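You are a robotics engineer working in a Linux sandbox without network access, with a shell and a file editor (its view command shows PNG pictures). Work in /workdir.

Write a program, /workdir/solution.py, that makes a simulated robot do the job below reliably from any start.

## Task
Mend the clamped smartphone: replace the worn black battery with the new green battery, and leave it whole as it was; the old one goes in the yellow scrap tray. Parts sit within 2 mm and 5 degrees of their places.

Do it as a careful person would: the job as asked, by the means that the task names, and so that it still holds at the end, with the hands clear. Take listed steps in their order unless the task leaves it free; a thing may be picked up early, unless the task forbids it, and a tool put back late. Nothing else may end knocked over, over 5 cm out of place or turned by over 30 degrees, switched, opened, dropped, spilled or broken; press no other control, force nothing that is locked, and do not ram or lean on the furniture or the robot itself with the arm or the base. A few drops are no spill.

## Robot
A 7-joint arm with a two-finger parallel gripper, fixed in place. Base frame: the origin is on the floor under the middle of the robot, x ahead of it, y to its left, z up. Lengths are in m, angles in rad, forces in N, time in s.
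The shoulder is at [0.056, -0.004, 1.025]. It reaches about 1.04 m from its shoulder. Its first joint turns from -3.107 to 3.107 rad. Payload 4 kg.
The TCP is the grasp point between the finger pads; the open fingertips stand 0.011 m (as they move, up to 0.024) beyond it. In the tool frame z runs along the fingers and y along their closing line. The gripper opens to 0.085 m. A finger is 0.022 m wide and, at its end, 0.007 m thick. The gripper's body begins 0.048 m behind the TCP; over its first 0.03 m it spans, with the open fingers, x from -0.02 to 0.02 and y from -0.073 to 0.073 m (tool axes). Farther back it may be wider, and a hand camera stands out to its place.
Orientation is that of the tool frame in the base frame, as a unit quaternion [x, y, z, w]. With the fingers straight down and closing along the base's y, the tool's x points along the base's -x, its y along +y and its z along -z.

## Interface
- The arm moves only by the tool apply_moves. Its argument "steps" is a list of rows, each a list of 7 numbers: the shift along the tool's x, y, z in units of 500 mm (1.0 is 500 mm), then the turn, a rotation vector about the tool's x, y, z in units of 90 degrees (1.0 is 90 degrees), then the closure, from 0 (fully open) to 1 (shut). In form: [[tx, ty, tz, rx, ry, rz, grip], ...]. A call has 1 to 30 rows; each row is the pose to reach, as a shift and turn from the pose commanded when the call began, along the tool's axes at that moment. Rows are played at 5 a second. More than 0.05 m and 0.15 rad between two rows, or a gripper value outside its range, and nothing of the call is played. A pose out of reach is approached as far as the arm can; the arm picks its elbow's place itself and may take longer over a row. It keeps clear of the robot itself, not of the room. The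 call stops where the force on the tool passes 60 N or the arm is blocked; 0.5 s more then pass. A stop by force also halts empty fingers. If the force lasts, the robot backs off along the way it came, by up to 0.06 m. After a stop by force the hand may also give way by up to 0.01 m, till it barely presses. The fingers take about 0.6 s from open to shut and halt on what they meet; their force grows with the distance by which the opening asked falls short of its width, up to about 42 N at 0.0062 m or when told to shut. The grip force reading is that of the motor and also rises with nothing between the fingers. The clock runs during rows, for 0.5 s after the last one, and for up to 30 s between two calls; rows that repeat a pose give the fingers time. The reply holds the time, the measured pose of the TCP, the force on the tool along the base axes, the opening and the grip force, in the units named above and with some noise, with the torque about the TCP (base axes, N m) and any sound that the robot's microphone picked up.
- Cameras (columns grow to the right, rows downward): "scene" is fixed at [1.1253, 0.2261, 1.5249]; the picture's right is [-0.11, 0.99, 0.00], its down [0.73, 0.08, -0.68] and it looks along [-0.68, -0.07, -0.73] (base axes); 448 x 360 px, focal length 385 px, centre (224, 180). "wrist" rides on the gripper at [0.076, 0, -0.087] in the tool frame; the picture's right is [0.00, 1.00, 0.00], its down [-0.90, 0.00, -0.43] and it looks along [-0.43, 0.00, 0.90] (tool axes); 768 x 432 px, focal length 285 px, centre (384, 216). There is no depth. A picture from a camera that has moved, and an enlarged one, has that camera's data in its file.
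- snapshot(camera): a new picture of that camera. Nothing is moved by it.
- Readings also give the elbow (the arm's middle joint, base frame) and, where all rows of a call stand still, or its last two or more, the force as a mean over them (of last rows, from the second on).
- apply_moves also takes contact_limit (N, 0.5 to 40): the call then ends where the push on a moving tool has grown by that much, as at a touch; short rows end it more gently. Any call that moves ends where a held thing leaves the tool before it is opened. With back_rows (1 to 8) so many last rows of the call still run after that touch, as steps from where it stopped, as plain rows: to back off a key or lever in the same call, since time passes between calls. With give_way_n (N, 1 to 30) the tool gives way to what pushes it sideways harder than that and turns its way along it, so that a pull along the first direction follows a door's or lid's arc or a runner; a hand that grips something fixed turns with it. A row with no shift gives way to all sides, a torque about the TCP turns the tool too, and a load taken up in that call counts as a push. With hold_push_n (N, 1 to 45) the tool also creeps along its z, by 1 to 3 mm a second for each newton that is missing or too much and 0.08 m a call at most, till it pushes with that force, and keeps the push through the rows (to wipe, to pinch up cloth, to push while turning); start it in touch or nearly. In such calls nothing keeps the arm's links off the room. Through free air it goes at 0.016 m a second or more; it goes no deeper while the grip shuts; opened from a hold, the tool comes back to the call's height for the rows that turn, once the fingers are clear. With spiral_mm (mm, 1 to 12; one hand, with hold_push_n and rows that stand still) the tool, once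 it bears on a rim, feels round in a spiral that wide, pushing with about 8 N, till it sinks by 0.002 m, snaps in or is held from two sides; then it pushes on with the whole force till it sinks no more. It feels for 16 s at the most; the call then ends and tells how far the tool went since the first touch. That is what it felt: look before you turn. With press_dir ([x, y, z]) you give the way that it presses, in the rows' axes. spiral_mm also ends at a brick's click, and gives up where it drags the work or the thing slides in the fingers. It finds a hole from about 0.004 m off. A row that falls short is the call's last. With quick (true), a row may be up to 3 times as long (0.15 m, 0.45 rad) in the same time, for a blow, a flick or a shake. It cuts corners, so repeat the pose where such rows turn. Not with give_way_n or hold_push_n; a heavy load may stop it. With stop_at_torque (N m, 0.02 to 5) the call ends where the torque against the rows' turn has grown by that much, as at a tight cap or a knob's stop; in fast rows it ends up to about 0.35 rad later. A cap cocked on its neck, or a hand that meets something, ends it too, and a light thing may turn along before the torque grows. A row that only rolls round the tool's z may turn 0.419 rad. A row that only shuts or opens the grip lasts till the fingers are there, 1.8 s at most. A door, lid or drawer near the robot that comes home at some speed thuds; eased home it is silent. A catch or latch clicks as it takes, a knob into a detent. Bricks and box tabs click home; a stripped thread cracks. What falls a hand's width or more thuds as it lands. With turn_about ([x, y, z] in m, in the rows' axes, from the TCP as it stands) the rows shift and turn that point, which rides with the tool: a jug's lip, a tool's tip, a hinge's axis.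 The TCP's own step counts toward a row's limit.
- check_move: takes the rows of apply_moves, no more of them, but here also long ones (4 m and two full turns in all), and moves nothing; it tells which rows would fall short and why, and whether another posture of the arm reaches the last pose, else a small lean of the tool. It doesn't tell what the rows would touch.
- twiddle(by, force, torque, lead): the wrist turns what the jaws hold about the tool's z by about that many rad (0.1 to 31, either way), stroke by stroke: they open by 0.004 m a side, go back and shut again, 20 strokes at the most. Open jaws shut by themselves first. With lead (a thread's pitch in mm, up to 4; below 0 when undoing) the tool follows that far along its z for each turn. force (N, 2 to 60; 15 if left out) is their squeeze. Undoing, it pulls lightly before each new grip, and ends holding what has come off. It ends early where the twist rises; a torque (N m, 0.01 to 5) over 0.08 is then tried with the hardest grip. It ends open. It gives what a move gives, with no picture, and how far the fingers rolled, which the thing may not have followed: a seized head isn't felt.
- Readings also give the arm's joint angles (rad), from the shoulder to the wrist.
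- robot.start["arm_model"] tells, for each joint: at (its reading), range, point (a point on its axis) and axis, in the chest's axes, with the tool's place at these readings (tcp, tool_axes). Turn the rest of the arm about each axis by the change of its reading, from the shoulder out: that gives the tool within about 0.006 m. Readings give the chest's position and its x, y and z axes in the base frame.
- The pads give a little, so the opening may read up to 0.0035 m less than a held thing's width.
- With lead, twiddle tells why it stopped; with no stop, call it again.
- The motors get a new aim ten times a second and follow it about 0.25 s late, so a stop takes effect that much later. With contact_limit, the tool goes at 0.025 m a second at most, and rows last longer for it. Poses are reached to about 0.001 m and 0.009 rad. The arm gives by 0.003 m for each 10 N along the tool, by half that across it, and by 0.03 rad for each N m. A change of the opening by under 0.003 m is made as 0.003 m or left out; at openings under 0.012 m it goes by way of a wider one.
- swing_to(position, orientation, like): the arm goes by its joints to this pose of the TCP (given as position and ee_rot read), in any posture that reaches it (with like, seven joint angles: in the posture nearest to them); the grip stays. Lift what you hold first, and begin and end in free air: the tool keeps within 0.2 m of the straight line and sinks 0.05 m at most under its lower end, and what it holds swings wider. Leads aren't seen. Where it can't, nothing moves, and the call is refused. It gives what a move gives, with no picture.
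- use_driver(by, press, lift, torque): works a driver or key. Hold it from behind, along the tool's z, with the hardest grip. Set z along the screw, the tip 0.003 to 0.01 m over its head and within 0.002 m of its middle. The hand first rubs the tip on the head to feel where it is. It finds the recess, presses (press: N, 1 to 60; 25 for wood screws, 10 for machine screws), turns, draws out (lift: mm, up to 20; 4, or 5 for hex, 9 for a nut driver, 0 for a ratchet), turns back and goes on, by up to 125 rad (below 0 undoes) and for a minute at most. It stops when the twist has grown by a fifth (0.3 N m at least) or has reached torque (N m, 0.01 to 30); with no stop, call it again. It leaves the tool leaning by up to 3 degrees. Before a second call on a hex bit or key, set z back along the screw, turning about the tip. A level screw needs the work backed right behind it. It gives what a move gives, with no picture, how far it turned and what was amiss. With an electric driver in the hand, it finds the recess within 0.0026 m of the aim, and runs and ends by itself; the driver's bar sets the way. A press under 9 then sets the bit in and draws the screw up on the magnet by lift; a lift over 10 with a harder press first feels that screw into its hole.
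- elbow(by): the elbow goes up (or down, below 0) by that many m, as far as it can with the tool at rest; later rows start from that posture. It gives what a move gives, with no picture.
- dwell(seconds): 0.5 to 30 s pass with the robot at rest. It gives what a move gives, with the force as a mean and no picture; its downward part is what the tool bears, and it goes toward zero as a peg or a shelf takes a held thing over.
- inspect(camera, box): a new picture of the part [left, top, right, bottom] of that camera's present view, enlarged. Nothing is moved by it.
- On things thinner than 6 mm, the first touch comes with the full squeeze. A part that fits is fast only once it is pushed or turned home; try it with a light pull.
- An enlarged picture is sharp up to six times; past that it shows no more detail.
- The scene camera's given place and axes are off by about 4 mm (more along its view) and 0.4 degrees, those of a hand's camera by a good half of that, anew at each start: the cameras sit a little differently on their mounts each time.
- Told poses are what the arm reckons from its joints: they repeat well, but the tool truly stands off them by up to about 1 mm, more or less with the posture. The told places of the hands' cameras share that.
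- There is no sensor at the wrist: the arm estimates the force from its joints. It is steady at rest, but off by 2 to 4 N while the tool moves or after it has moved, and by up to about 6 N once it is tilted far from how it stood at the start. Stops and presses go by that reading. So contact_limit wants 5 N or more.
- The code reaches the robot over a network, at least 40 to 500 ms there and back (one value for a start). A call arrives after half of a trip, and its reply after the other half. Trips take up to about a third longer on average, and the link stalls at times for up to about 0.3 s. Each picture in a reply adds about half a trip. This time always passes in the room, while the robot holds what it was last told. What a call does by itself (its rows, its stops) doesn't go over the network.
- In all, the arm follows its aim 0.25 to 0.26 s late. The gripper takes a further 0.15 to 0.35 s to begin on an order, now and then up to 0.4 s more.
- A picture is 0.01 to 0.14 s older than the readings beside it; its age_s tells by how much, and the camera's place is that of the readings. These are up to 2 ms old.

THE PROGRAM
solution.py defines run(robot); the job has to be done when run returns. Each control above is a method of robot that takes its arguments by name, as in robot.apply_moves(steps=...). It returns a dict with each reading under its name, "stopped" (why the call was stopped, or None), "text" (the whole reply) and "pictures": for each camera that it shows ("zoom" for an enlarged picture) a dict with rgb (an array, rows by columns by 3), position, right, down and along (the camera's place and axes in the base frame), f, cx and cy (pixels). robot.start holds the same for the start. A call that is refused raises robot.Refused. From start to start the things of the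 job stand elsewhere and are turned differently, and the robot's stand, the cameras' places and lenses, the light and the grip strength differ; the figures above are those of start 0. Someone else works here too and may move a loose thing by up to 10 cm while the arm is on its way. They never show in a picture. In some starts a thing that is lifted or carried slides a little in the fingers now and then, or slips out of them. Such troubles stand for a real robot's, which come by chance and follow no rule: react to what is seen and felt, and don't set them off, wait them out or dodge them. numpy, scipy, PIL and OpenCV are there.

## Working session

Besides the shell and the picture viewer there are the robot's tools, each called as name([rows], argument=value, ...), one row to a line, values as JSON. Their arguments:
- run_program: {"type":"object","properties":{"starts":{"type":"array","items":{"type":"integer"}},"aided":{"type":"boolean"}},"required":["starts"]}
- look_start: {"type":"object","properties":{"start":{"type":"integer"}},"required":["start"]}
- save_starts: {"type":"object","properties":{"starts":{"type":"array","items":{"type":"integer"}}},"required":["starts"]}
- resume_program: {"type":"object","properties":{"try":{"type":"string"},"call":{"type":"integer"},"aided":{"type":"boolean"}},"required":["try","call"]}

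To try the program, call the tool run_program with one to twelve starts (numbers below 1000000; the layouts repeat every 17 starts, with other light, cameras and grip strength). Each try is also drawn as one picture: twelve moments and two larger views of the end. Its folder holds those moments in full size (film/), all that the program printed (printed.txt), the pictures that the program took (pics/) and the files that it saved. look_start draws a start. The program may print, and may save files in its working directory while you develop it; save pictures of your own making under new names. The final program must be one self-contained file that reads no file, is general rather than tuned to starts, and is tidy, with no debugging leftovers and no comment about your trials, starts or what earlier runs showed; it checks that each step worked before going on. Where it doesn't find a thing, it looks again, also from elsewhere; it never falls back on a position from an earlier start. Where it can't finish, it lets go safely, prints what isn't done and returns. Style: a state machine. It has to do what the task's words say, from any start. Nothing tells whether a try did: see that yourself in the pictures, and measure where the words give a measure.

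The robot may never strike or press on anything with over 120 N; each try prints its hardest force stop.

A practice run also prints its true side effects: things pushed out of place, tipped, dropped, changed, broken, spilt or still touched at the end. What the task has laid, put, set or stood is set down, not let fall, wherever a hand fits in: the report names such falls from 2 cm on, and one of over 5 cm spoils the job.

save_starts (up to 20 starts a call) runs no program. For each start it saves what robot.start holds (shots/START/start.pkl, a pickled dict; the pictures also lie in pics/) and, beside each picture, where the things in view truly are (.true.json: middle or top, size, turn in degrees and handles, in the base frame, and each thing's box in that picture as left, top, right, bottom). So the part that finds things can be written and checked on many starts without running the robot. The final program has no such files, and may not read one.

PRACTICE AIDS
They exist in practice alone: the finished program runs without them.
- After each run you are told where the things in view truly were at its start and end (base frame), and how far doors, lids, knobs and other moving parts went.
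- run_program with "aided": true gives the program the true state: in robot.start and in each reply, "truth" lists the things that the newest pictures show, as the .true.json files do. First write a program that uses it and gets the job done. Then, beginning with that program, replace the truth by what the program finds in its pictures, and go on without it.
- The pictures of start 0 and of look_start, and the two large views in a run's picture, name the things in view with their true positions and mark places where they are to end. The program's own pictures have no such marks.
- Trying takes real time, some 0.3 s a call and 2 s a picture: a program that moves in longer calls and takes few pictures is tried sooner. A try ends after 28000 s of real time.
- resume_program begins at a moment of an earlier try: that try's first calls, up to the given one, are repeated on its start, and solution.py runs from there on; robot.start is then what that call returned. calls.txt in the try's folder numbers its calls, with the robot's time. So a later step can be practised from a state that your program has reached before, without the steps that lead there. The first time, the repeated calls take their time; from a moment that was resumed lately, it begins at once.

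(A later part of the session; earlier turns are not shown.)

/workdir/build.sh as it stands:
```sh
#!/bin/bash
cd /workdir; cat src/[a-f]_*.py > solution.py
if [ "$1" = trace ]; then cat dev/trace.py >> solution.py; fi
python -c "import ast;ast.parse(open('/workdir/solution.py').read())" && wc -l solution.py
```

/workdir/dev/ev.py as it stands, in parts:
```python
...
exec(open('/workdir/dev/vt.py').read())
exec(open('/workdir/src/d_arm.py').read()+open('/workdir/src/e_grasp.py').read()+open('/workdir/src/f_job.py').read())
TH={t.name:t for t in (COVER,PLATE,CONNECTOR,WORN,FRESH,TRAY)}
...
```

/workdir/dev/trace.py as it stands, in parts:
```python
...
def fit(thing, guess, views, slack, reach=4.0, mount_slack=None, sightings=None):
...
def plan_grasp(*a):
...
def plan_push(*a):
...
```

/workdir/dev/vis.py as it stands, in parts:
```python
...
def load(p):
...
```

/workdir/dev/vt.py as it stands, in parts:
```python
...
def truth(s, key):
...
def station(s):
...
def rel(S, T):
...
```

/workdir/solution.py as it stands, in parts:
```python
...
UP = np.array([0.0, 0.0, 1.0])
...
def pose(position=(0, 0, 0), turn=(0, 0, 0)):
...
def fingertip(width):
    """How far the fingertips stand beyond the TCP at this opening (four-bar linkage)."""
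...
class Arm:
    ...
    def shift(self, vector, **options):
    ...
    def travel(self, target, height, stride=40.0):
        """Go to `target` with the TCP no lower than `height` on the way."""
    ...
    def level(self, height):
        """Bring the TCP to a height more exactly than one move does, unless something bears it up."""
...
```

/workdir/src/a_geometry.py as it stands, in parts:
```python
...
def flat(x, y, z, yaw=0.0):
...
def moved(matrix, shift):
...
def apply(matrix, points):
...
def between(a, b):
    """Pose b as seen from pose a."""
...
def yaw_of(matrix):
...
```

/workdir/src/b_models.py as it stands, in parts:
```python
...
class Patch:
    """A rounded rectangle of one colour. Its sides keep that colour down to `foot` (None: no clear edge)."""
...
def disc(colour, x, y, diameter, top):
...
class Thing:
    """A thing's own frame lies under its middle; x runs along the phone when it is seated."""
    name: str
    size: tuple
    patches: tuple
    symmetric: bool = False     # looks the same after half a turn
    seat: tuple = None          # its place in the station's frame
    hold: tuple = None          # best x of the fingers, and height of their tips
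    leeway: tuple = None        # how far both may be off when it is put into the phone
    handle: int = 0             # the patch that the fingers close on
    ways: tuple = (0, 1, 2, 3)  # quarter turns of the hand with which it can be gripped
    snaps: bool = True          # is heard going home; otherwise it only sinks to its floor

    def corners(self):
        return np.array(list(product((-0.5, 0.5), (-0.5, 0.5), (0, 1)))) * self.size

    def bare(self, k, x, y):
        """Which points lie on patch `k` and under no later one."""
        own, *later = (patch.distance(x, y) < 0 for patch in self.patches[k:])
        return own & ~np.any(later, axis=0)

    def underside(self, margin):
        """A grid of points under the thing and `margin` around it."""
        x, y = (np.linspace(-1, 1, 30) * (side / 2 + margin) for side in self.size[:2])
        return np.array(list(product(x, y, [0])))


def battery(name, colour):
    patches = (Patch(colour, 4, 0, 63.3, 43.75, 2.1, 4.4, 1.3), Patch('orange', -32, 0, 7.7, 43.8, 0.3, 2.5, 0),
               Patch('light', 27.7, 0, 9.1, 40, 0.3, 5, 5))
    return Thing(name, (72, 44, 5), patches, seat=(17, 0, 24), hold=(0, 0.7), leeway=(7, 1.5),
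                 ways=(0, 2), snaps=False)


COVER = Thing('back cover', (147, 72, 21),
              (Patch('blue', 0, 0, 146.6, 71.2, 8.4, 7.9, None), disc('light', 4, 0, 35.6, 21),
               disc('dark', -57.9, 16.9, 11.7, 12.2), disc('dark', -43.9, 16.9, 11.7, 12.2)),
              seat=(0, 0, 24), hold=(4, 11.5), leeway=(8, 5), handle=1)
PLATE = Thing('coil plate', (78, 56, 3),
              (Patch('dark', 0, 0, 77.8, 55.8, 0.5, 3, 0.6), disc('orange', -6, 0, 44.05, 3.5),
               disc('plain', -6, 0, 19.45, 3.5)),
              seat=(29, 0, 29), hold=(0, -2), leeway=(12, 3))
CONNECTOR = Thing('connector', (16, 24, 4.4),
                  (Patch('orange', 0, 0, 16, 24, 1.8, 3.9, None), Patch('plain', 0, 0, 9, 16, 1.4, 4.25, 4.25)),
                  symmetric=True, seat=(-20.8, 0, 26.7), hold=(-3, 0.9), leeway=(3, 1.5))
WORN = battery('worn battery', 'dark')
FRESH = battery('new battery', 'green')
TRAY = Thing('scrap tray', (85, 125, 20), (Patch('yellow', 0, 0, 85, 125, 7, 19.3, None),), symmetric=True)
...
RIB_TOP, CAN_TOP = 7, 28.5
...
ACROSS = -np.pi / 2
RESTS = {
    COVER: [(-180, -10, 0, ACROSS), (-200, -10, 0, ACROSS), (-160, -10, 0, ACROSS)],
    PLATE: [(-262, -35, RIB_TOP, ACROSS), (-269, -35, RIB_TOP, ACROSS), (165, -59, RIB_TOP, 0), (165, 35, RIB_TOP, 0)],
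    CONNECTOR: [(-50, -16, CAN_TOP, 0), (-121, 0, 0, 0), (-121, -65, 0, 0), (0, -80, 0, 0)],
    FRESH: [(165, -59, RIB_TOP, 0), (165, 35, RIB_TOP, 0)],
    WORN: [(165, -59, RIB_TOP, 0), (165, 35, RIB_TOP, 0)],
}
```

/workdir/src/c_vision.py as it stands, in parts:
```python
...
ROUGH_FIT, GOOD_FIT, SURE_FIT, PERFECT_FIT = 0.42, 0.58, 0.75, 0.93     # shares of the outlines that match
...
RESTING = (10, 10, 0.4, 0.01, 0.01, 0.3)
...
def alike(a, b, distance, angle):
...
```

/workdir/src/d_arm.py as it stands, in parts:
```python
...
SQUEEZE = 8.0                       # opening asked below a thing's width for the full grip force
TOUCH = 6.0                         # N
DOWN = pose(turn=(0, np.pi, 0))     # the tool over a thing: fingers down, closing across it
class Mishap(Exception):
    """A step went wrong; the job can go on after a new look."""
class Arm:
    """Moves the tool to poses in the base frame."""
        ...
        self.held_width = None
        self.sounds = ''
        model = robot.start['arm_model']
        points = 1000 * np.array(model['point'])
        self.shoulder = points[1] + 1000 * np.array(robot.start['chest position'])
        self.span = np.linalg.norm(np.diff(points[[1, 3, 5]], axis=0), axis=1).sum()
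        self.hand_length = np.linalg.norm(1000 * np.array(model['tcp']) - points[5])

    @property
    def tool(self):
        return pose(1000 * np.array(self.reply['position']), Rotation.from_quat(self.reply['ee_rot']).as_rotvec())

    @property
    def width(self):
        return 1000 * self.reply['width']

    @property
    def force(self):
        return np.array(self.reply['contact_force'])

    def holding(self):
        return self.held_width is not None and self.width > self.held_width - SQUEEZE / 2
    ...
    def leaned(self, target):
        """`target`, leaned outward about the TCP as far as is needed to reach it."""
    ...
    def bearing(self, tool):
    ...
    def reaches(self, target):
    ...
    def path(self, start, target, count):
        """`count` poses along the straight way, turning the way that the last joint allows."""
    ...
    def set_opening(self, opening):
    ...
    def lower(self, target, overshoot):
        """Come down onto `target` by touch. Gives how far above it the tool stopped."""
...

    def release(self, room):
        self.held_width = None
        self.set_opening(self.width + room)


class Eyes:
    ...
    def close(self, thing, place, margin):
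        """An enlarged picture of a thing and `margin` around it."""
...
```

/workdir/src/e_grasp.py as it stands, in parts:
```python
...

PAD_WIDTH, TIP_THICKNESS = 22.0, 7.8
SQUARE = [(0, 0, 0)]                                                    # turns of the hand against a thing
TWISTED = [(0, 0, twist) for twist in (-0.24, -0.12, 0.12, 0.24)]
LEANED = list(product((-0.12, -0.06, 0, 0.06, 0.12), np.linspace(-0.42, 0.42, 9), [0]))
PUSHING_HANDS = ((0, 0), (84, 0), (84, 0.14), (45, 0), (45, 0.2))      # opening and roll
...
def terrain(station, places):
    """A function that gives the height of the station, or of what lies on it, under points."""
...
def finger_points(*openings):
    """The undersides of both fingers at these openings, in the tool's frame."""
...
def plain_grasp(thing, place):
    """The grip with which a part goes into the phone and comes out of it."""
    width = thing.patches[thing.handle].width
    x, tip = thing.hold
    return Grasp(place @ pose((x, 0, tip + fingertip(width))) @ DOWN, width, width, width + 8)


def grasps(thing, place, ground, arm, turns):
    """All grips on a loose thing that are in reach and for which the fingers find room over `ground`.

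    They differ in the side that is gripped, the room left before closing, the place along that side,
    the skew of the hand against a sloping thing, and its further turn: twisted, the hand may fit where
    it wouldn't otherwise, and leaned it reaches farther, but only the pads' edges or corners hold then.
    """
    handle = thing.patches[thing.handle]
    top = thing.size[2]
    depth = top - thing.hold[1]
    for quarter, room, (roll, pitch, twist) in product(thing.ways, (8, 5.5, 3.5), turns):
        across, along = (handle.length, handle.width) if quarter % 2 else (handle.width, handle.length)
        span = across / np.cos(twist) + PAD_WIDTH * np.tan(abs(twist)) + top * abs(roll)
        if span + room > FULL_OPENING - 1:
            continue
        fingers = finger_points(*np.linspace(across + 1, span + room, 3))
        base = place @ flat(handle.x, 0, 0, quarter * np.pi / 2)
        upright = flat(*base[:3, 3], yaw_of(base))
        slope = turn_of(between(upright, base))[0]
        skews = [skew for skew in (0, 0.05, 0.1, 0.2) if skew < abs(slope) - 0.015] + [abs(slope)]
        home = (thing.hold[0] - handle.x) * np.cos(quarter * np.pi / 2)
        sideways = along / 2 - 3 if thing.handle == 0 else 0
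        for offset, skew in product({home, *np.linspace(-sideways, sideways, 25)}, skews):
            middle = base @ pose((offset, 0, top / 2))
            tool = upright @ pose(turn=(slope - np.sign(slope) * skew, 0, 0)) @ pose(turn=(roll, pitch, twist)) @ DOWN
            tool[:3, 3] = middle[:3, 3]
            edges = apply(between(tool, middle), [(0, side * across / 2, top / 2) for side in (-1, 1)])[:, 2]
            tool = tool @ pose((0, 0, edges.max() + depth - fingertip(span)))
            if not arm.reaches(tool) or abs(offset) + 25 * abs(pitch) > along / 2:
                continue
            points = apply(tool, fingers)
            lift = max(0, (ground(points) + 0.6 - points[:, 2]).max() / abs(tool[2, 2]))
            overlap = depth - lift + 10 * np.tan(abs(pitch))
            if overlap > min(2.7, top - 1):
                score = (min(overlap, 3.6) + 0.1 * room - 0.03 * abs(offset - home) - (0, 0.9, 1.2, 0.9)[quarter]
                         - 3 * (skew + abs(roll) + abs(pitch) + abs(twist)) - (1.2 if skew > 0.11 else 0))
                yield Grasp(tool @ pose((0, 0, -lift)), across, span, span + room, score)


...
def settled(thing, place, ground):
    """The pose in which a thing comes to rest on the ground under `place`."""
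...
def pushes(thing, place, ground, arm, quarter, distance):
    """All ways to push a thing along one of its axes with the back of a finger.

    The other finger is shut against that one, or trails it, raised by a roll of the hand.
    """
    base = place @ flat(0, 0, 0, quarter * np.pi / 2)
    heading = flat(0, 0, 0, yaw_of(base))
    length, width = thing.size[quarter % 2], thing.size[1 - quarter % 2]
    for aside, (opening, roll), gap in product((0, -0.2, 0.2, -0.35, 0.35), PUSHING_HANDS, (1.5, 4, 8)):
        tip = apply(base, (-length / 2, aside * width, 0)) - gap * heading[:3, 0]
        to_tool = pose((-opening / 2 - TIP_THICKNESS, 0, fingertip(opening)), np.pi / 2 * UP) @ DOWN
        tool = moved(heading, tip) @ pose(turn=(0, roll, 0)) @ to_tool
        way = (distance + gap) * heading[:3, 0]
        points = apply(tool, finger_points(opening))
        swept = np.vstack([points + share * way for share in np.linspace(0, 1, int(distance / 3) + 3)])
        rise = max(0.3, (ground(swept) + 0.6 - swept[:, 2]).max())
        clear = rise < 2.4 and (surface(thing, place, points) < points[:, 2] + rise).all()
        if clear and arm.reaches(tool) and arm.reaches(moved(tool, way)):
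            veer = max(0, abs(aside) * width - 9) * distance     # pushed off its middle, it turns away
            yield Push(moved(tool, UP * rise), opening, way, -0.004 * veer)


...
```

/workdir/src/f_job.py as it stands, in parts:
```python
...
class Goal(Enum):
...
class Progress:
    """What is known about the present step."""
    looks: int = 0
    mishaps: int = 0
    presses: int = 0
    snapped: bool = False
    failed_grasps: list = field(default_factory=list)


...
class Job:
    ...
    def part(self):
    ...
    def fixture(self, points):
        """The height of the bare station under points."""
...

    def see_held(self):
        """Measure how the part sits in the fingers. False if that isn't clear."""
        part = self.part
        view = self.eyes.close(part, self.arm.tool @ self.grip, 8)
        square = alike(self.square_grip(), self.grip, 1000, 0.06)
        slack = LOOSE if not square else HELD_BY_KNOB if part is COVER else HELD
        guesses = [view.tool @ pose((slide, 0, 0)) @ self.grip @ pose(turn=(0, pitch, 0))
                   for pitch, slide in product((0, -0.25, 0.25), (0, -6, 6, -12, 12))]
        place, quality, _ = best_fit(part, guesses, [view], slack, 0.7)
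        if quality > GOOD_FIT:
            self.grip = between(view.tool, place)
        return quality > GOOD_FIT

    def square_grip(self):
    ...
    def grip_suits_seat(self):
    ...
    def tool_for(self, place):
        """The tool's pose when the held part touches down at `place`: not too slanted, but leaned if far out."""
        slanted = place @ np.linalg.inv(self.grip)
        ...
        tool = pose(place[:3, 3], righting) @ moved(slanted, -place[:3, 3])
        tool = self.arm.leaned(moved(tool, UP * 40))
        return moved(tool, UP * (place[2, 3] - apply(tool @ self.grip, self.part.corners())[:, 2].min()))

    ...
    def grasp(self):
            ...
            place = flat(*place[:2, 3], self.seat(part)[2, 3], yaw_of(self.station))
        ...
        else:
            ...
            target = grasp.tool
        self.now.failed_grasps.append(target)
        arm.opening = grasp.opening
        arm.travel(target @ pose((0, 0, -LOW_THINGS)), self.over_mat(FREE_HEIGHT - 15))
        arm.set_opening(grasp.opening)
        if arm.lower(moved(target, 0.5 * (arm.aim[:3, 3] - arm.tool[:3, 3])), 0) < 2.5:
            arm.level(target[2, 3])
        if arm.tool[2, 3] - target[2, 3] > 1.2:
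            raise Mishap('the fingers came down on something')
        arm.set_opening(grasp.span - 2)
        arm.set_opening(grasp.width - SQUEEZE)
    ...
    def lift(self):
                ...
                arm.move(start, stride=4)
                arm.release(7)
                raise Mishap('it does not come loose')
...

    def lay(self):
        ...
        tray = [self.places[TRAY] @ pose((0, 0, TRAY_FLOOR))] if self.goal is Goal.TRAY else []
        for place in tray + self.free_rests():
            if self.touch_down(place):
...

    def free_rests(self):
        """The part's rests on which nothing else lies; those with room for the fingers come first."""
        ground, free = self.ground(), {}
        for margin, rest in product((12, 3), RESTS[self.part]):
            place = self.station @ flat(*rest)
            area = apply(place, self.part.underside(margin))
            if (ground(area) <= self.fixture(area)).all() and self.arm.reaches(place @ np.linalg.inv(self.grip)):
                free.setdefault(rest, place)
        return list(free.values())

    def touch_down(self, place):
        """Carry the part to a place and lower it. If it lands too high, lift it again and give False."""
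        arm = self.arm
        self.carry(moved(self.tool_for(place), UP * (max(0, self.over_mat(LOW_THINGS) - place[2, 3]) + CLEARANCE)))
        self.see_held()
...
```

View /workdir/runs/035_start100/film.png

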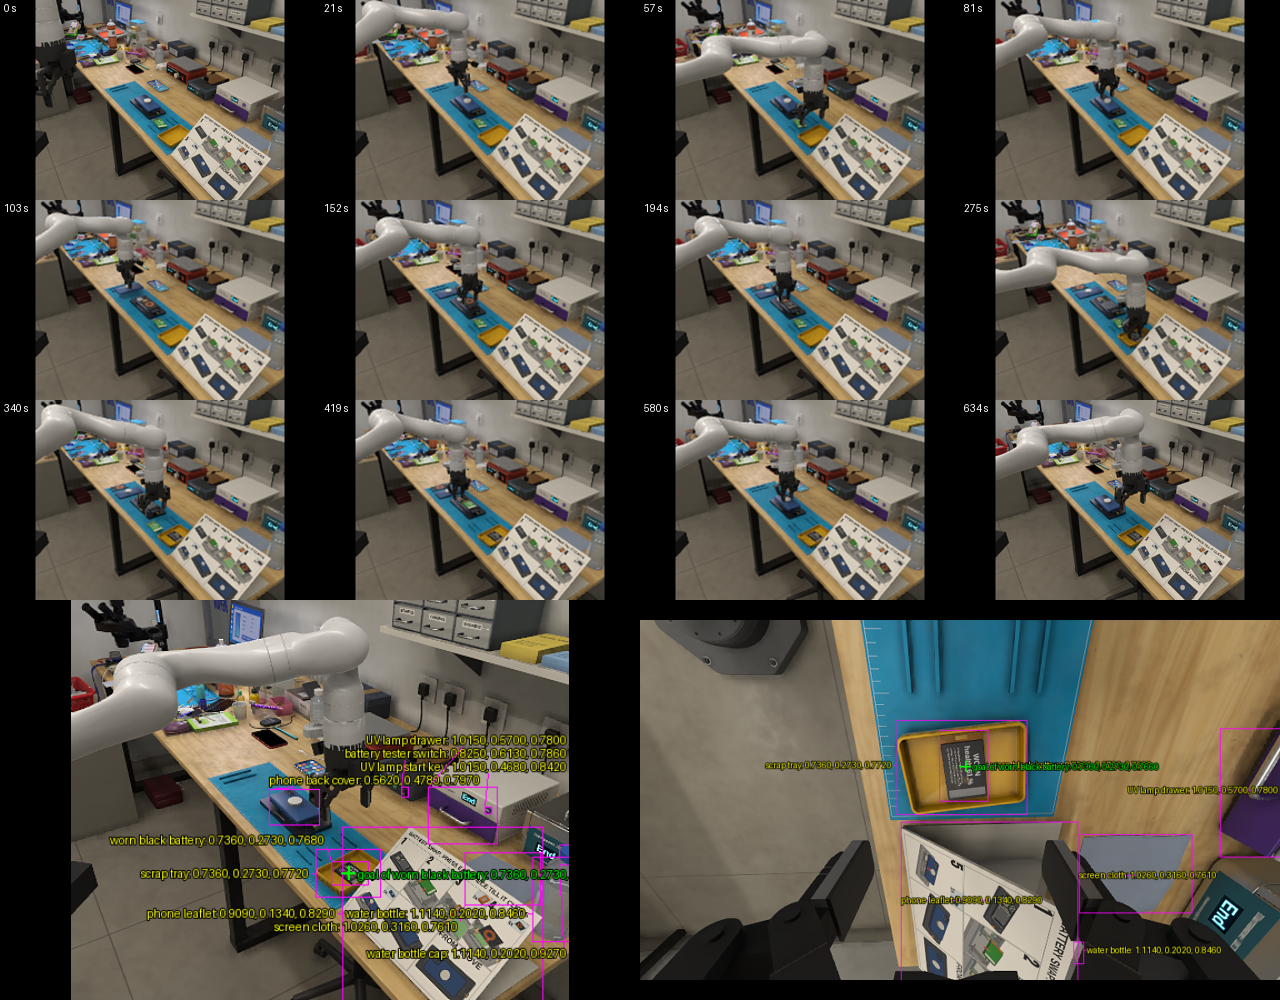

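```bash
cd /workdir; sed -n 340,352p runs/035_start238/trace.txt | cut -c1-150; sed -n 190,200p runs/035_start238/calls.txt; cp solution.py /tmp/keep.py; cat src/[a-f]_*.py > solution.py; cat >> solution.py <<'E'

def run(robot):
    def show(tag):
        r = robot.snapshot(camera='wrist')
        print(tag, r.get('time_s'), [(t['centre'], t['yaw'], t['tilt']) for t in r['truth'] if 'green' in t['name']])
    show('at once')
    for _ in range(14):
        r = robot.apply_moves(steps=[[0, 0, 0.003, 0, 0, 0, 0.39]], contact_limit=6)
        show(str(np.round(r['position'], 4)) + str(np.round(r['contact_force'])))
E
```

```text
== grasp new battery t=222.3 call=193
  plan ('(140.2 14.0 27.6 | 11.4 -0.2 -2.3)', 43.75, np.float64(51.75), np.float64(3.21)) 1.0s
    mv (138.8 10.7 78.7 | 11.3 -0.0 -2.4) e [-0.8  0.4 -0.9] F [ 1 -2  1] w 52.4 gf 0
    mv (139.7 10.0 46.9 | 11.4 -0.1 -2.4) e [-0.3 -0.  -0.4] F [-2  0  0] w 52.4 gf 0
    mv (139.7 10.0 46.9 | 11.4 0.0 -2.4) e [-0.3 -0.  -0.4] F [-2  0  0] w 52.4 gf 0
    mv (140.4 14.0 30.8 | 11.4 -0.1 -2.4) e [0.2 0.6 0.1] F [-2  0  0] w 52.4 gf 0 stopped in row 10: the force on the tool changed by as much as was 
    mv (140.6 14.3 30.7 | 11.4 -0.1 -2.4) e [0.3 0.3 2.9] F [-2 -1  5] w 52.4 gf 1
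  lowered gap 2.86
!! MISHAP the fingers came down on something
== recover new battery t=232.2 call=198
    mv (140.2 14.2 58.3 | 11.4 -0.1 -2.4) e [-0.   0.1  0.3] F [ 0  0 -2] w 52.4 gf 0
== locate new battery t=233.6 call=199 [ 0.3  0.8 -0.5  1.6  0.5  0.7  1.4]
    mv (140.2 14.4 95.0 | 11.4 0.0 -2.4) e [-0.1  0.3 -0. ] F [-1  0  0] w 52.4 gf 0
190 221.2 s apply_moves
191 222.3 s dwell
192 222.4 s inspect
193 225.9 s apply_moves
194 226.7 s apply_moves
195 228.2 s apply_moves
196 231.2 s apply_moves
197 232.2 s apply_moves
198 233.6 s apply_moves
199 234.4 s apply_moves
200 235.4 s apply_moves
```

resume_program(try="035_start238", call=195, aided=true)

```text
start 238: the program ran to its end; ended at 242 s after 29 calls; force stops 0; side effects: swap battery is still touched; picture: runs/036_start238/film.png
truly, at the start (base frame, m): new green battery middle [0.532, 0.321, 0.771], turned -47.0 degrees; phone back cover middle [0.421, 0.407, 0.797], turned -45.0 degrees; yellow scrap tray top [0.594, 0.211, 0.766], turned -45.0 degrees; scrap tray middle [0.594, 0.211, 0.772], turned -45.0 degrees; phone leaflet middle [0.767, 0.063, 0.829], turned -45.0 degrees
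truly, at the end (base frame, m): new green battery middle [0.521, 0.274, 0.764], turned -45.0 degrees; charging coil plate middle [0.21, 0.567, 0.77], turned -135.0 degrees; phone back cover middle [0.286, 0.526, 0.773], turned -135.0 degrees; worn black battery middle [0.595, 0.212, 0.768], turned -45.0 degrees; yellow scrap tray top [0.594, 0.211, 0.766], turned -45.0 degrees; scrap tray middle [0.594, 0.211, 0.772], turned -45.0 degrees; phone leaflet middle [0.767, 0.063, 0.829], turned -45.0 degrees; white phone middle [0.42, 0.647, 0.764], turned 45.0 degrees; screen cloth middle [0.884, 0.245, 0.761], its own corners [[0.777, 0.243, 0.761], [0.884, 0.141, 0.761], [0.988, 0.246, 0.761], [0.881, 0.347, 0.761]], 100% lying open; battery tester middle [0.717, 0.654, 0.799], turned -45.0 degrees; UV lamp drawer middle [0.873, 0.499, 0.78], slid to 0.0 (shut 0.0, open 0.165); tester contact lid middle [0.729, 0.666, 0.834], turned to -0.0 degrees (shut 0.0, open 105.0); warming plate dial middle [0.516, 0.743, 0.797], turned to 0.0 degrees (shut 0.0, open 180.0); UV curing lamp middle [0.898, 0.524, 0.812], turned -45.0 degrees
truly, parts that move: battery tester switch turns from -14 (shut) to 14 (open) degrees: -14 at the start, -14 to -14 on the way, -14 at the end; warming plate dial turns from 0 (shut) to 180 (open) degrees: 0 at the start, 0 to 0 on the way, 0 at the end; tester contact lid turns from 0 (shut) to 105 (open) degrees: -0 at the start, -0 to -0 on the way, -0 at the end; UV lamp drawer slides from 0 (shut) to 165 (open) mm: 0 at the start, 0 to 0 on the way, 0 at the end; bit case lid turns from 0 (shut) to 120 (open) degrees: -0 at the start, -0 to -0 on the way, -0 at the end
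at once None [([0.521, 0.274, 0.764], -45.0, 0)]
[0.5283 0.3144 0.8081][-2.  0. -0.] None [([0.521, 0.274, 0.764], -45.0, 0)]
[0.5281 0.3146 0.807 ][-1.  0. -0.] None [([0.521, 0.274, 0.764], -45.0, 0)]
[0.5284 0.3156 0.805 ][-1. -1.  0.] None [([0.521, 0.274, 0.764], -45.0, 0)]
[0.5285 0.3155 0.8038][-0. -0.  1.] None [([0.521, 0.274, 0.764], -45.0, 0)]
[0.5285 0.3157 0.8016][ 0. -0.  0.] None [([0.521, 0.274, 0.764], -45.0, 0)]
[0.5287 0.3157 0.8009][0. 0. 1.] None [([0.521, 0.274, 0.764], -45.0, 0)]
[0.5289 0.3157 0.7996][1. 0. 1.] None [([0.521, 0.274, 0.764], -45.0, 0)]
[0.5289 0.3159 0.7971][ 1.  0. -0.] None [([0.521, 0.274, 0.764], -45.0, 0)]
[0.5294 0.3163 0.7963][ 1.  0. -0.] None [([0.521, 0.274, 0.764], -45.0, 0)]
[0.5297 0.3163 0.7947][ 1.  0. -1.] None [([0.521, 0.274, 0.764], -45.0, 0)]
[0.53   0.3164 0.7938][1. 0. 0.] None [([0.521, 0.274, 0.764], -45.0, 0)]
[0.5303 0.3167 0.7933][-0.  0.  2.] None [([0.521, 0.274, 0.764], -45.0, 0)]
[0.5302 0.3169 0.7931][-1. -0.  5.] None [([0.521, 0.274, 0.764], -45.0, 0)]
[0.5304 0.3171 0.7929][-2. -2.  6.] None [([0.521, 0.274, 0.764], -45.0, 0)]
```

```bash
cd /workdir; python - <<'E'
def sub(f,a,b):
    s=open(f).read(); assert s.count(a)==1,(f,a,s.count(a)); open(f,'w').write(s.replace(a,b))
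sub('src/f_job.py','''        self.now.failed_grasps.append(target)
        arm.opening = grasp.opening
''','''        arm.opening = grasp.opening
''')
sub('src/f_job.py','''        arm.set_opening(grasp.opening)
        if arm.lower(moved(target''','''        arm.set_opening(grasp.opening)
        self.now.doubted = not (seated or self.now.doubted or self.still_lies_at(place))
        if self.now.doubted:
            raise Mishap('it no longer seems to lie where it was seen')
        self.now.failed_grasps.append(target)
        if arm.lower(moved(target''')
sub('src/f_job.py','''    def see_held(self):''','''    def still_lies_at(self, place):
        seen, quality, _ = fit(self.part, place, [self.eyes.close(self.part, place, 8)], RESTING, 2)
        return quality > GOOD_FIT and alike(seen, place, 2.5, 0.06)

    def see_held(self):''')
sub('src/f_job.py','''    snapped: bool = False
''','''    snapped: bool = False
    doubted: bool = False       # the last look before a grasp called it off
''')
sub('src/e_grasp.py','way = (distance + gap) * heading','way = (distance + gap + PUSH_LAG) * heading')
sub('src/e_grasp.py','''PAD_WIDTH, TIP_THICKNESS = 22.0, 7.8
''','''PAD_WIDTH, TIP_THICKNESS = 22.0, 7.8
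PUSH_LAG = 2.0                                                          # lost to the rounded tip and to play
''')
E
./build.sh trace; cat /tmp/mc.py
```

```text
1375 solution.py
import sys
exec(open('/workdir/dev/ev.py').read().split("if __name__")[0])
from scipy.optimize import linprog
class A:
    def reaches(self,t): return True
    def overreach(self,t): return -200
S=np.eye(4)
def rest(thing,x,y,yaw,ground):
    place=flat(x,y,0,yaw); loc=thing.underside(-0.3)
    for _ in range(3):
        pts=apply(place,loc); h=ground(pts); d=pts[:,:2]-(x,y)
        r=linprog([1,0,0],A_ub=-np.c_[np.ones(len(d)),d],b_ub=-h,bounds=[(None,None),(-1.5,1.5),(-1.5,1.5)])
        z,a,b=r.x; n=np.array([-a,-b,1]); n/=np.linalg.norm(n); ax=np.cross(UP,n); s=np.linalg.norm(ax)
        place=pose((x,y,z),ax/max(s,1e-9)*np.arcsin(s))@flat(0,0,0,yaw)
    return place
def P(u,v,z,yaw,roll=0,pitch=0): return flat(u,v,z,np.radians(yaw))@pose(turn=np.radians((roll,pitch,0)))
NEW=[P(140.3,18.6,6.5,-2.4,16.5),P(165,-17.1,4.1,-14,-9.2),P(178.6,-29.2,4.5,0,-11),P(140,-39,5.5,-1,-14),P(141,-11,0,-13),P(150.2,-16.9,0,14),P(165.8,7,4.5,-18,9),P(148,-60,7,0),P(174,34,7,0)]
rng=np.random.default_rng(int(sys.argv[3]) if len(sys.argv)>3 else 0)
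key=sys.argv[1]; n=dict(g=0,t=0,p=0,x=0,done=0)
for i in range(int(sys.argv[2])):
    places={TRAY:flat(rng.uniform(260,276),-12,0),FRESH:NEW[rng.integers(len(NEW))],COVER:flat(-180,-10,0,ACROSS)}
    s=rng.uniform(0,1)
    if key=='worn': th,a,b=WORN,(17,0,0),(places[TRAY][0,3],-12,0)
    if key=='new': th,a,b=FRESH,(17,0,0),(*places.pop(FRESH)[:2,3],0)
    if key=='plate': th,a,b=PLATE,(29,0,0),(-262,-35,ACROSS); places[WORN]=pose(WORN.seat); places[CONNECTOR]=pose(CONNECTOR.seat)
    if key=='conn': th,a,b=CONNECTOR,(-21,0,0),(-121,0,0); places[WORN]=pose(WORN.seat)
    if key=='cover': th,a,b=COVER,(0,0,0),(-180,-10,ACROSS); places.pop(COVER); places.update({t:pose(t.seat) for t in (WORN,PLATE,CONNECTOR)})
    x,y,yaw=np.array(a)*(1-s)+s*np.array(b)+rng.normal(0,1,3)*(4,7,0.15)
    ground=terrain(S,places); place=rest(th,x,y,yaw,lambda p:np.max([surface(t,q,p) for t,q in [*places.items(),(STATION,S)]],axis=0))
    if th is WORN:
        xx,yy,z=apply(between(places[TRAY],place),WORN.corners()).T
        if TRAY.patches[0].distance(xx,yy).max()<0 and z.max()<20: n['done']+=1; continue
    g=plan_grasp(th,place,ground,A())
    k='g' if g and g.span==g.width else 't' if g else 'p' if plan_push(th,place,ground,terrain(S,{}),A()) else 'x'
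    n[k]+=1
    if k in 'px': print(k,rel(S,place).round(0), rel(S,places[FRESH]).round(0) if th is WORN else '')
print(key,n)
```

```bash
cd /workdir; cat > /tmp/mc3.py <<'E'
import sys
exec(open('/workdir/dev/ev.py').read().split("if __name__")[0])
rng=np.random.default_rng(int(sys.argv[2])); res={}
def world(n):
    class R: start=pickle.load(open(f'/workdir/shots/{n}/start.pkl','rb'))
    arm=Arm(R); S=station(n); arm.aim=S@flat(0,0,100)@DOWN; arm.reply=dict(arm.reply)
    arm.reply['joint angles']=[0]*6+[np.pi+yaw_of(S)-arm.bearing(arm.aim)]
    f=lambda t:flat(*(1000*np.array(t['centre'][:2])),762,np.radians(t['yaw']))
    return arm,S,f(truth(n,'scrap tray')),f(truth(n,'green'))
for i in range(int(sys.argv[1])):
    n=rng.integers(17); arm,S,tray,new=world(n)
    places={TRAY:tray,COVER:S@flat(-180,-10,0,ACROSS),PLATE:S@flat(-262,-35,7,ACROSS),CONNECTOR:S@flat(-50,-16,28.5)}
    ground=terrain(S,places); fixture=terrain(S,{})
    while True:
        d,a=rng.uniform(25,100),rng.uniform(-np.pi,np.pi)
        p=moved(new,(d*np.cos(a),d*np.sin(a),0))@flat(0,0,0,rng.normal(0,0.05))
        if ground(apply(p,FRESH.underside(2))).max()<762+7.5 and rel(S,p)[1]>-105: break
    p=settled(FRESH,p,ground); first=rel(S,p).round(0); k='x'; seq=[]
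    for j in range(8):
        g=plan_grasp(FRESH,p,ground,arm)
        if g: k=j; break
        q=plan_push(FRESH,p,ground,fixture,arm)
        if q is None: break
        L=np.linalg.norm(q.way); gap=0
        tip=apply(q.tool,finger_points(q.opening)); tip=tip[tip[:,2]<p[2,3]+5]
        u=q.way/L; gap=(apply(p,FRESH.corners())@u).min()-(tip@u).max()
        p=settled(FRESH,moved(p,u*(L-max(gap,0)-rng.uniform(1.5,3.5))),ground); seq.append((rel(S,p)[:2].round(0).tolist(),round(q.score,1)))
    res[k]=res.get(k,0)+1
    if k=='x' or k>2: print(n,k,first,seq,flush=True)
print(res)
E
(timeout 560 python /tmp/mc3.py 60 1 > /tmp/m1.txt & timeout 560 python /tmp/mc3.py 60 2 > /tmp/m2.txt; wait); cat /tmp/m1.txt /tmp/m2.txt | cut -c1-330
```

```text
Traceback (most recent call last):
  File "/tmp/mc3.py", line 11, in <module>
    n=rng.integers(17); arm,S,tray,new=world(n)
                                       ~~~~~^^^
  File "/tmp/mc3.py", line 9, in world
    return arm,S,f(truth(n,'scrap tray')),f(truth(n,'green'))
                 ~^^^^^^^^^^^^^^^^^^^^^^^
  File "/tmp/mc3.py", line 8, in <lambda>
    f=lambda t:flat(*(1000*np.array(t['centre'][:2])),762,np.radians(t['yaw']))
                                    ~^^^^^^^^^^
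TypeError: 'NoneType' object is not subscriptable
Traceback (most recent call last):
  File "/tmp/mc3.py", line 11, in <module>
    n=rng.integers(17); arm,S,tray,new=world(n)
                                       ~~~~~^^^
  File "/tmp/mc3.py", line 9, in world
    return arm,S,f(truth(n,'scrap tray')),f(truth(n,'green'))
                 ~^^^^^^^^^^^^^^^^^^^^^^^
  File "/tmp/mc3.py", line 8, in <lambda>
    f=lambda t:flat(*(1000*np.array(t['centre'][:2])),762,np.radians(t['yaw']))
                                    ~^^^^^^^^^^
TypeError: 'NoneType' object is not subscriptable
```

```bash
cd /workdir; python - <<'E'
s=open('/tmp/mc3.py').read()
s=s.replace("f(truth(n,'scrap tray')),f(truth(n,'green'))","f(any_(n,'scrap tray')),f(any_(n,'green'))")
s=s.replace("def world(n):","""def any_(n,key):
    for m in [n]+[m for m in range(200,260) if m%17==n]:
        for f in ('scene','wrist'):
            for t in json.load(open(f'/workdir/shots/{m}/pics/000_{f}.true.json'))['things']:
                if key in t['name']: return dict(centre=t.get('centre',t.get('top')),yaw=t['yaw'])
def world(n):""")
open('/tmp/mc3.py','w').write(s)
E
(OMP_NUM_THREADS=1 timeout 560 python /tmp/mc3.py 60 1 > /tmp/m1.txt & OMP_NUM_THREADS=1 timeout 560 python /tmp/mc3.py 60 2 > /tmp/m2.txt; wait); cat /tmp/m1.txt /tmp/m2.txt | sed 's/np.float64//g' | cut -c1-330
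```

```text
2 x [160.  89.  -0.  -4.  -0.  -2.] [([160.0, 94.0], (-0.1)), ([160.0, 99.0], (-0.1)), ([161.0, 104.0], (-0.1)), ([161.0, 110.0], (-0.1))]
2 x [185. 118.  -2.   0.  -0.   6.] []
6 x [153.  68.   3. -11.  -1. -12.] [([154.0, 73.0], (-0.1)), ([155.0, 79.0], (-0.1))]
2 x [195.  68.   3. -11.  -0.  -2.] [([195.0, 72.0], (-0.1)), ([195.0, 77.0], (-0.2)), ([195.0, 82.0], (-0.2)), ([195.0, 87.0], (-0.1)), ([196.0, 92.0], (-0.1)), ([196.0, 96.0], (-0.1)), ([196.0, 103.0], (-0.1)), ([196.0, 109.0], (-0.1))]
6 x [115.  79.   3. -11.   1. -16.] []
{0: 54, 'x': 5, 1: 1}
2 x [170.  77.   0.   0.   0.   4.] []
2 x [155. 115.  -2.   0.  -0.  -2.] []
6 x [139.  69.   3. -11.  -1. -13.] [([140.0, 75.0], (-0.1)), ([142.0, 82.0], (-0.1))]Traceback (most recent call last):
  File "/tmp/mc3.py", line 31, in <module>
    u=q.way/L; gap=(apply(p,FRESH.corners())@u).min()-(tip@u).max()
                                                      ~~~~~~~~~~~^^
    return umr_maximum(a, axis, None, out, keepdims, initial, where)
ValueError: zero-size array to reduction operation maximum which has no identity
```

```bash
cd /workdir; cat src/[a-f]_*.py > solution.py; cat >> solution.py <<'E'

def run(robot):
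    import pickle
    robot.start.setdefault('arm_model', pickle.load(open('/workdir/shots/238/start.pkl', 'rb'))['arm_model'])
    arm = Arm(robot); arm.opening = 85
    def true():
        t = [t for t in robot.snapshot(camera='wrist')['truth'] if 'green' in t['name']][0]
        return flat(*(1000 * np.array(t['centre'][:2])), 1000 * t['foot_top_z'][0], np.radians(t['yaw'])), t
    arm.shift(UP * 50)
    for pitch, tip in ((0, 0.6), (0.2, 0.5), (0.42, 0.5), (0.42, 0.0), (0.6, 0.3)):
        P, t = true(); P[2, 3] = 762
        tool = P @ flat(0, 0, 0, -np.pi / 2) @ pose((0, 0, 2)) @ pose(turn=(0, pitch, 0)) @ DOWN
        print('z axis', np.round(tool[:3, 2], 2))
        low = apply(tool, [(x, 0, fingertip(71.5)) for x in (-11, 11)]); low = low[low[:, 2].argmin()]
        tool = moved(tool, np.r_[(P[:2, 3] - low[:2]) * (pitch > 0), 762 + tip - low[2]])
        arm.opening = 80
        arm.travel(tool @ pose((0, 0, -20)), 850); arm.set_opening(80)
        arm.lower(tool, 0); arm.level(tool[2, 3])
        arm.set_opening(70); w1 = arm.width; arm.set_opening(63)
        print(pitch, tip, 'widths', w1, arm.width, 'dz', round(arm.tool[2, 3] - tool[2, 3], 1), np.round(arm.force))
        start = arm.aim
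        arm.shift(UP * 12, stride=2); arm.shift((0, 15, 0)); arm.shift((0, -15, 0))
        print('   lifted', arm.width, true()[1])
        arm.lower(start, 2); arm.set_opening(82); arm.shift(UP * 60)
E
```

```text
(no output)
```

resume_program(try="035_start238", call=195, aided=true)

```text
start 238: the program ran to its end; ended at 322 s after 79 calls; force stops 0; side effects: none; picture: runs/037_start238/film.png
truly, at the start (base frame, m): new green battery middle [0.532, 0.321, 0.771], turned -47.0 degrees; phone back cover middle [0.421, 0.407, 0.797], turned -45.0 degrees; yellow scrap tray top [0.594, 0.211, 0.766], turned -45.0 degrees; scrap tray middle [0.594, 0.211, 0.772], turned -45.0 degrees; phone leaflet middle [0.767, 0.063, 0.829], turned -45.0 degrees
truly, at the end (base frame, m): new green battery middle [0.519, 0.279, 0.764], turned -44.0 degrees; battery connector middle [0.374, 0.432, 0.793], turned -45.0 degrees; charging coil plate middle [0.21, 0.567, 0.77], turned -135.0 degrees; phone back cover middle [0.286, 0.526, 0.773], turned -135.0 degrees; worn black battery middle [0.595, 0.212, 0.768], turned -45.0 degrees; yellow scrap tray top [0.594, 0.211, 0.766], turned -45.0 degrees; scrap tray middle [0.594, 0.211, 0.772], turned -45.0 degrees; phone leaflet middle [0.767, 0.063, 0.829], turned -45.0 degrees; screen cloth middle [0.884, 0.245, 0.761], its own corners [[0.777, 0.243, 0.761], [0.884, 0.141, 0.761], [0.988, 0.246, 0.761], [0.881, 0.347, 0.761]], 100% lying open; white phone middle [0.42, 0.647, 0.764], turned 45.0 degrees; UV lamp drawer middle [0.873, 0.499, 0.78], slid to 0.0 (shut 0.0, open 0.165); battery tester middle [0.717, 0.654, 0.799], turned -45.0 degrees; tester contact lid middle [0.729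, 0.666, 0.834], turned to -0.0 degrees (shut 0.0, open 105.0)
truly, parts that move: UV lamp drawer slides from 0 (shut) to 165 (open) mm: 0 at the start, 0 to 0 on the way, 0 at the end; tester contact lid turns from 0 (shut) to 105 (open) degrees: -0 at the start, -0 to -0 on the way, -0 at the end; warming plate dial turns from 0 (shut) to 180 (open) degrees: 0 at the start, 0 to 0 on the way, 0 at the end; battery tester switch turns from -14 (shut) to 14 (open) degrees: -14 at the start, -14 to -14 on the way, -14 at the end; tester charge key slides from 0 (shut) to 1 (open) mm: -0 at the start, -0 to -0 on the way, -0 at the end; UV lamp start key slides from 0 (shut) to 1 (open) mm: -0 at the start, -0 to -0 on the way, -0 at the end
z axis [-0. -0. -1.]
0 0.6 widths 71.9 71.9 dz 0.6 [ 0. -1.  1.]
   lifted 71.9 {'name': 'new green battery', 'centre': [0.52, 0.274, 0.776], 'size': [0.072, 0.044, 0.005], 'yaw': -45.0, 'tilt': 0, 'foot_top_z': [0.773, 0.779]}
z axis [ 0.14  0.14 -0.98]
0.2 0.5 widths 71.9 71.9 dz 0.6 [-1. -1.  1.]
   lifted 71.9 {'name': 'new green battery', 'centre': [0.52, 0.276, 0.777], 'size': [0.072, 0.044, 0.005], 'yaw': -45.0, 'tilt': 0, 'foot_top_z': [0.774, 0.779]}
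z axis [ 0.29  0.29 -0.91]
0.42 0.5 widths 71.9 71.9 dz 0.4 [0. 1. 2.]
   lifted 71.9 {'name': 'new green battery', 'centre': [0.519, 0.276, 0.776], 'size': [0.072, 0.044, 0.005], 'yaw': -45.0, 'tilt': 0, 'foot_top_z': [0.774, 0.779]}
z axis [ 0.29  0.29 -0.91]
0.42 0.0 widths 71.9 71.9 dz 0.9 [-1. -0.  4.]
   lifted 71.9 {'name': 'new green battery', 'centre': [0.519, 0.278, 0.776], 'size': [0.072, 0.044, 0.005], 'yaw': -44.0, 'tilt': 0, 'foot_top_z': [0.773, 0.778]}
z axis [ 0.39  0.41 -0.83]
0.6 0.3 widths 71.9 71.9 dz 0.5 [-2. -1.  2.]
   lifted 71.9 {'name': 'new green battery', 'centre': [0.519, 0.28, 0.776], 'size': [0.072, 0.044, 0.005], 'yaw': -44.0, 'tilt': 0, 'foot_top_z': [0.774, 0.779]}
```

```bash
cd /workdir; grep -h "grasp back cover" -A9 runs/035_start218/trace.txt | grep " gf [1-9]" | cut -c1-120 | head -2; grep -h "grasp worn" -A12 runs/035_start218/trace.txt | grep " gf [1-9]" | cut -c1-120 | head -2; python - <<'E'
def sub(f,a,b):
    s=open(f).read(); assert s.count(a)==1,(f,a,s.count(a)); open(f,'w').write(s.replace(a,b))
B='src/b_models.py'; G='src/e_grasp.py'; J='src/f_job.py'
sub(B,'''    handle: int = 0             # the patch that the fingers close on
    ways: tuple = (0, 1, 2, 3)  # quarter turns of the hand with which it can be gripped
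''','''    knob: Patch = None          # what it is held by, if not by its sides
''')
sub(B,'''    def corners(self):''','''    @property
    def handle(self):
        """The shape that the fingers close on."""
        return self.knob or Patch('plain', 0, 0, *self.size[:2], 0, self.size[2], 0)

    def corners(self):''')
sub(B,'''    return Thing(name, (72, 44, 5), patches, seat=(17, 0, 24), hold=(0, 0.7), leeway=(7, 1.5),
                 ways=(0, 2), snaps=False)
''','''    return Thing(name, (72, 44, 5), patches, seat=(17, 0, 24), hold=(0, 0.7), leeway=(7, 1.5), snaps=False)
''')
sub(B,'''COVER = Thing('back cover', (147, 72, 21),
              (Patch('blue', 0, 0, 146.6, 71.2, 8.4, 7.9, None), disc('light', 4, 0, 35.6, 21),
''','''KNOB = disc('light', 4, 0, 35.6, 21)
COVER = Thing('back cover', (147, 72, 21),
              (Patch('blue', 0, 0, 146.6, 71.2, 8.4, 7.9, None), KNOB,
''')
sub(B,"hold=(4, 11.5), leeway=(8, 5), handle=1)","hold=(KNOB.x, 11.5), leeway=(8, 5), knob=KNOB)")
sub(B,'''    FRESH: [(165, -59, RIB_TOP, 0), (165, 35, RIB_TOP, 0)],
    WORN: [(165, -59, RIB_TOP, 0), (165, 35, RIB_TOP, 0)],
''','''    FRESH: RIB_RESTS,
    WORN: RIB_RESTS,
''')
sub(B,'''RESTS = {''','''RIB_RESTS = [(x, y, RIB_TOP, 0) for y in (-59, 35) for x in (162, 152)]
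RESTS = {''')
sub(B,"(-269, -35, RIB_TOP, ACROSS), (165, -59, RIB_TOP, 0), (165, 35, RIB_TOP, 0)],","(-269, -35, RIB_TOP, ACROSS), *RIB_RESTS],")
sub(G,"width = thing.patches[thing.handle].width","width = thing.handle.width")
sub(G,'''    handle = thing.patches[thing.handle]
    top = thing.size[2]
''','''    handle, top = thing.handle, thing.size[2]
''')
sub(G,"product(thing.ways, (8","product(range(4), (8")
sub(G,"sideways = along / 2 - 3 if thing.handle == 0 else 0","sideways = 0 if thing.knob else along / 2 - 3")
sub(G,"np.linspace(-0.42, 0.42, 9)","np.linspace(-0.55, 0.55, 11)")
sub(J,'''        """The part's rests on which nothing else lies; those with room for the fingers come first."""
        ground, free = self.ground(), {}
        for margin, rest in product((12, 3), RESTS[self.part]):
            place = self.station @ flat(*rest)
            area = apply(place, self.part.underside(margin))
            if (ground(area) <= self.fixture(area)).all() and self.arm.reaches(place @ np.linalg.inv(self.grip)):
                free.setdefault(rest, place)
        return list(free.values())
''','''        """The part's rests on which nothing else lies; those with room for the fingers come first."""
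        def covered(points):
            return (ground(points) > np.maximum(self.fixture(points), points[:, 2] - 1)).any()

        def cramped(place):
            fingers = apply(self.tool_for(place), finger_points(self.arm.width + RELEASE))
            return covered(fingers), covered(apply(place, self.part.underside(12)))

        ground = self.ground()
        places = [self.station @ flat(*rest) for rest in RESTS[self.part]]
        return sorted((place for place in places if not covered(apply(place, self.part.underside(3)))
                       and self.arm.reaches(self.tool_for(place))), key=cramped)
''')
s=open(J).read().replace('release(7)','release()'); open(J,'w').write(s)
sub('src/d_arm.py','''    def release(self, room):
        self.held_width = None
        self.set_opening(self.width + room)''','''    def release(self):
        self.held_width = None
        self.set_opening(self.width + RELEASE)''')
sub('src/d_arm.py','''TOUCH = 6.0 ''','''RELEASE = 7.0                       # how far the fingers open to let go
TOUCH = 6.0 ''')
E
./build.sh trace; sed -i 's/tip=tip\[tip\[:,2\]<p\[2,3\]+5\]/tip=tip[tip[:,2]<tip[:,2].min()+2]/' /tmp/mc3.py
(OMP_NUM_THREADS=1 timeout 500 python /tmp/mc3.py 100 1 > /tmp/m1.txt & OMP_NUM_THREADS=1 timeout 500 python /tmp/mc3.py 100 2 > /tmp/m2.txt; wait); cat /tmp/m1.txt /tmp/m2.txt | sed 's/np.float64//g' | cut -c1-250
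```

```text
    mv (3.7 -0.2 58.2 | 0.2 0.2 -0.0) e [-0.6  0.1 -0. ] F [0 2 1] w 35.2 gf 19
    mv (3.7 -0.2 58.2 | 0.2 0.2 -0.0) e [-0.6  0.1 -0. ] F [0 2 1] w 35.2 gf 39
    mv (17.6 0.2 46.9 | -0.0 0.1 -0.0) e [0.3 0.  0.9] F [1 0 1] w 43.9 gf 18
    mv (17.6 0.2 47.0 | -0.1 0.1 -0.0) e [0.3 0.  1. ] F [ 1 -1  3] w 43.9 gf 39
1384 solution.py
{0: 100}
{0: 99, 1: 1}
```

```bash
cd /workdir; python - <<'E'
def sub(f,a,b):
    s=open(f).read(); assert s.count(a)==1,(f,a,s.count(a)); open(f,'w').write(s.replace(a,b))
J='src/f_job.py'
sub(J,'''        places = [self.station @ flat(*rest) for rest in RESTS[self.part]]
        return sorted((place for place in places if not covered(apply(place, self.part.underside(3)))
                       and self.arm.reaches(self.tool_for(place))), key=cramped)
''','''        places = [self.station @ flat(x, y, z, yaw + turn)      # askew only where the wrist's range asks for it
                  for turn in (0, -0.45, 0.45) for x, y, z, yaw in RESTS[self.part]]
        return sorted(filter(usable, places), key=cramped)
''')
sub(J,'''        def cramped(place):''','''        def usable(place):
            tools = self.tool_for(place), plain_grasp(self.part, place).tool
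            return all(map(self.arm.reaches, tools)) and not covered(apply(place, self.part.underside(3)))

        def cramped(place):''')
sub(J,"tool = self.arm.leaned(moved(tool, UP * 40))","tool = self.arm.leaned(tool)")
sub(J,"for place in tray + self.free_rests():","for place in tray + self.free_rests()[:3]:")
sub('src/e_grasp.py',"(0, 0.9, 1.2, 0.9)[quarter]","(0, 1.1, 1.2, 0.9)[quarter]")
E
./build.sh trace; cat > /tmp/lay2.py <<'E'
exec(open('/tmp/mc3.py').read().split("for i in range(int")[0].replace("int(sys.argv[2])","0"))
for n in range(17):
    arm,S,tray,new=world(n)
    import re
    z=[l for r in sorted(glob.glob('/workdir/runs/0[23]*')) if os.path.exists(r+'/trace.txt') and int(r.split('start')[1])%17==n for l in open(r+'/trace.txt') if l.startswith('  measured new battery (')][0]
    v=[float(x) for x in re.findall(r'-?\d+\.\d',z)]; p=S@pose(v[:3],np.radians(v[3:]))
    j=Job.__new__(Job); j.station=S; j.arm=arm; j.steps=[(FRESH,Goal.SEAT)]
    j.places={TRAY:tray,COVER:S@flat(-180,-10,0,ACROSS),PLATE:S@flat(-262,-35,7,ACROSS),CONNECTOR:S@flat(-50,-16,28.5),FRESH:p}
    g=plan_grasp(FRESH,p,j.ground(),arm); j.grip=between(g.tool,p); arm.reply['width']=g.width/1000
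    print(n,v,rel(S,g.tool@DOWN).round(0),g.width,g.opening,round(g.score,1),'direct' if j.grip_suits_seat() else [rel(S,r)[[0,1,5]].round(0).tolist() for r in j.free_rests()[:2]])
    for th in (COVER,PLATE,CONNECTOR):
        j.steps=[(th,Goal.ASIDE)]; j.grip=j.square_grip(); arm.reply['width']=th.handle.width/1000
        r=rel(S,j.free_rests()[0])
        if np.abs(r[:3]-RESTS[th][0][:3]).max()>1 or abs(np.radians(r[5])-RESTS[th][0][3])>0.01: print('    ',th.name,r.round(0))
E
python /tmp/lay2.py
```

```text
1388 solution.py
0 [140.5, 18.6, 6.5, 16.7, 0.1, -2.4] [140.  14.  27.  11.  -0.  -2.] 44 52.0 3.5 [[162.0, -59.0, 0.0], [152.0, -59.0, 0.0]]
1 [165.1, -17.2, 4.4, -9.1, 1.3, -13.8] [185. -18.  27.  -9.   1. -14.] 44 52.0 3.8 [[162.0, -59.0, 0.0], [152.0, -59.0, 0.0]]
2 [174.0, 34.0, 7.0, -0.4, -0.1, 1.0] [174.  34.  29.   0.  -0.   1.] 44 52.0 4.4 direct
3 [162.6, -20.5, 3.6, -7.1, -1.4, -19.2] [166. -19.  26.  -7.   1. -19.] 44 52.0 4.3 direct
4 [179.6, -29.7, 4.3, -10.5, -0.1, 0.1] [180. -27.  26.  -8.  -0.   0.] 44 52.0 4.2 direct
5 [140.9, -39.2, 4.8, -13.8, -0.5, -0.9] [141. -36.  26.  -8.   0.  -1.] 44 52.0 3.3 [[162.0, -59.0, 0.0], [152.0, -59.0, 0.0]]
6 [141.5, -11.4, 0.2, -0.5, 0.1, -13.2] [117.  -6.  22.  -0.  -0.  -6.] 44 54.97145741510284 3.3 [[162.0, -59.0, 0.0], [152.0, -59.0, 0.0]]
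7 [148.9, -60.1, 7.0, -0.0, -0.1, 0.9] [149. -60.  29.   0.  -0.   1.] 44 52.0 4.4 direct
8 [143.6, -17.8, -0.6, -0.3, 0.2, 1.0] [122. -18.  22.   0.  -0.   1.] 44 52.0 3.7 [[162.0, -59.0, 0.0], [152.0, -59.0, 0.0]]
9 [150.3, -16.7, -0.2, -0.2, -0.1, 13.9] [153. -29.  16.  -0.  -0. -76.] 72 80.0 3.1 [[152.0, -59.0, 0.0], [162.0, 35.0, 0.0]]
10 [153.5, -29.8, 4.0, -10.2, -0.2, -2.7] [154. -27.  26.  -7.   0.  -3.] 44 52.0 4.2 direct
11 [145.5, -18.5, -0.3, -0.4, 0.2, -3.6] [124. -17.  22.  -0.  -0.  -4.] 44 52.0 3.7 [[162.0, -59.0, 0.0], [152.0, -59.0, 0.0]]
12 [166.0, 7.7, 4.6, 8.3, 1.2, -18.0] [165.   5.  27.   8.  -1. -18.] 44 52.0 4.4 direct
13 [165.2, -60.4, 7.0, -0.3, 0.0, -0.0] [165. -60.  29.  -0.  -0.   0.] 44 52.0 4.4 direct
14 [135.4, -56.0, 7.0, -0.2, -0.1, -4.1] [135. -56.  29.  -0.  -0.  -4.] 44 52.0 4.4 direct
15 [154.1, -25.1, 3.3, -7.2, -0.9, -8.9] [173. -26.  25.  -4.   0.  -9.] 44 52.0 3.7 [[162.0, -59.0, 0.0], [152.0, -59.0, 0.0]]
16 [148.4, -63.2, 7.0, -0.1, -0.1, 6.7] [148. -63.  29.   0.  -0.   7.] 44 52.0 4.4 direct
```

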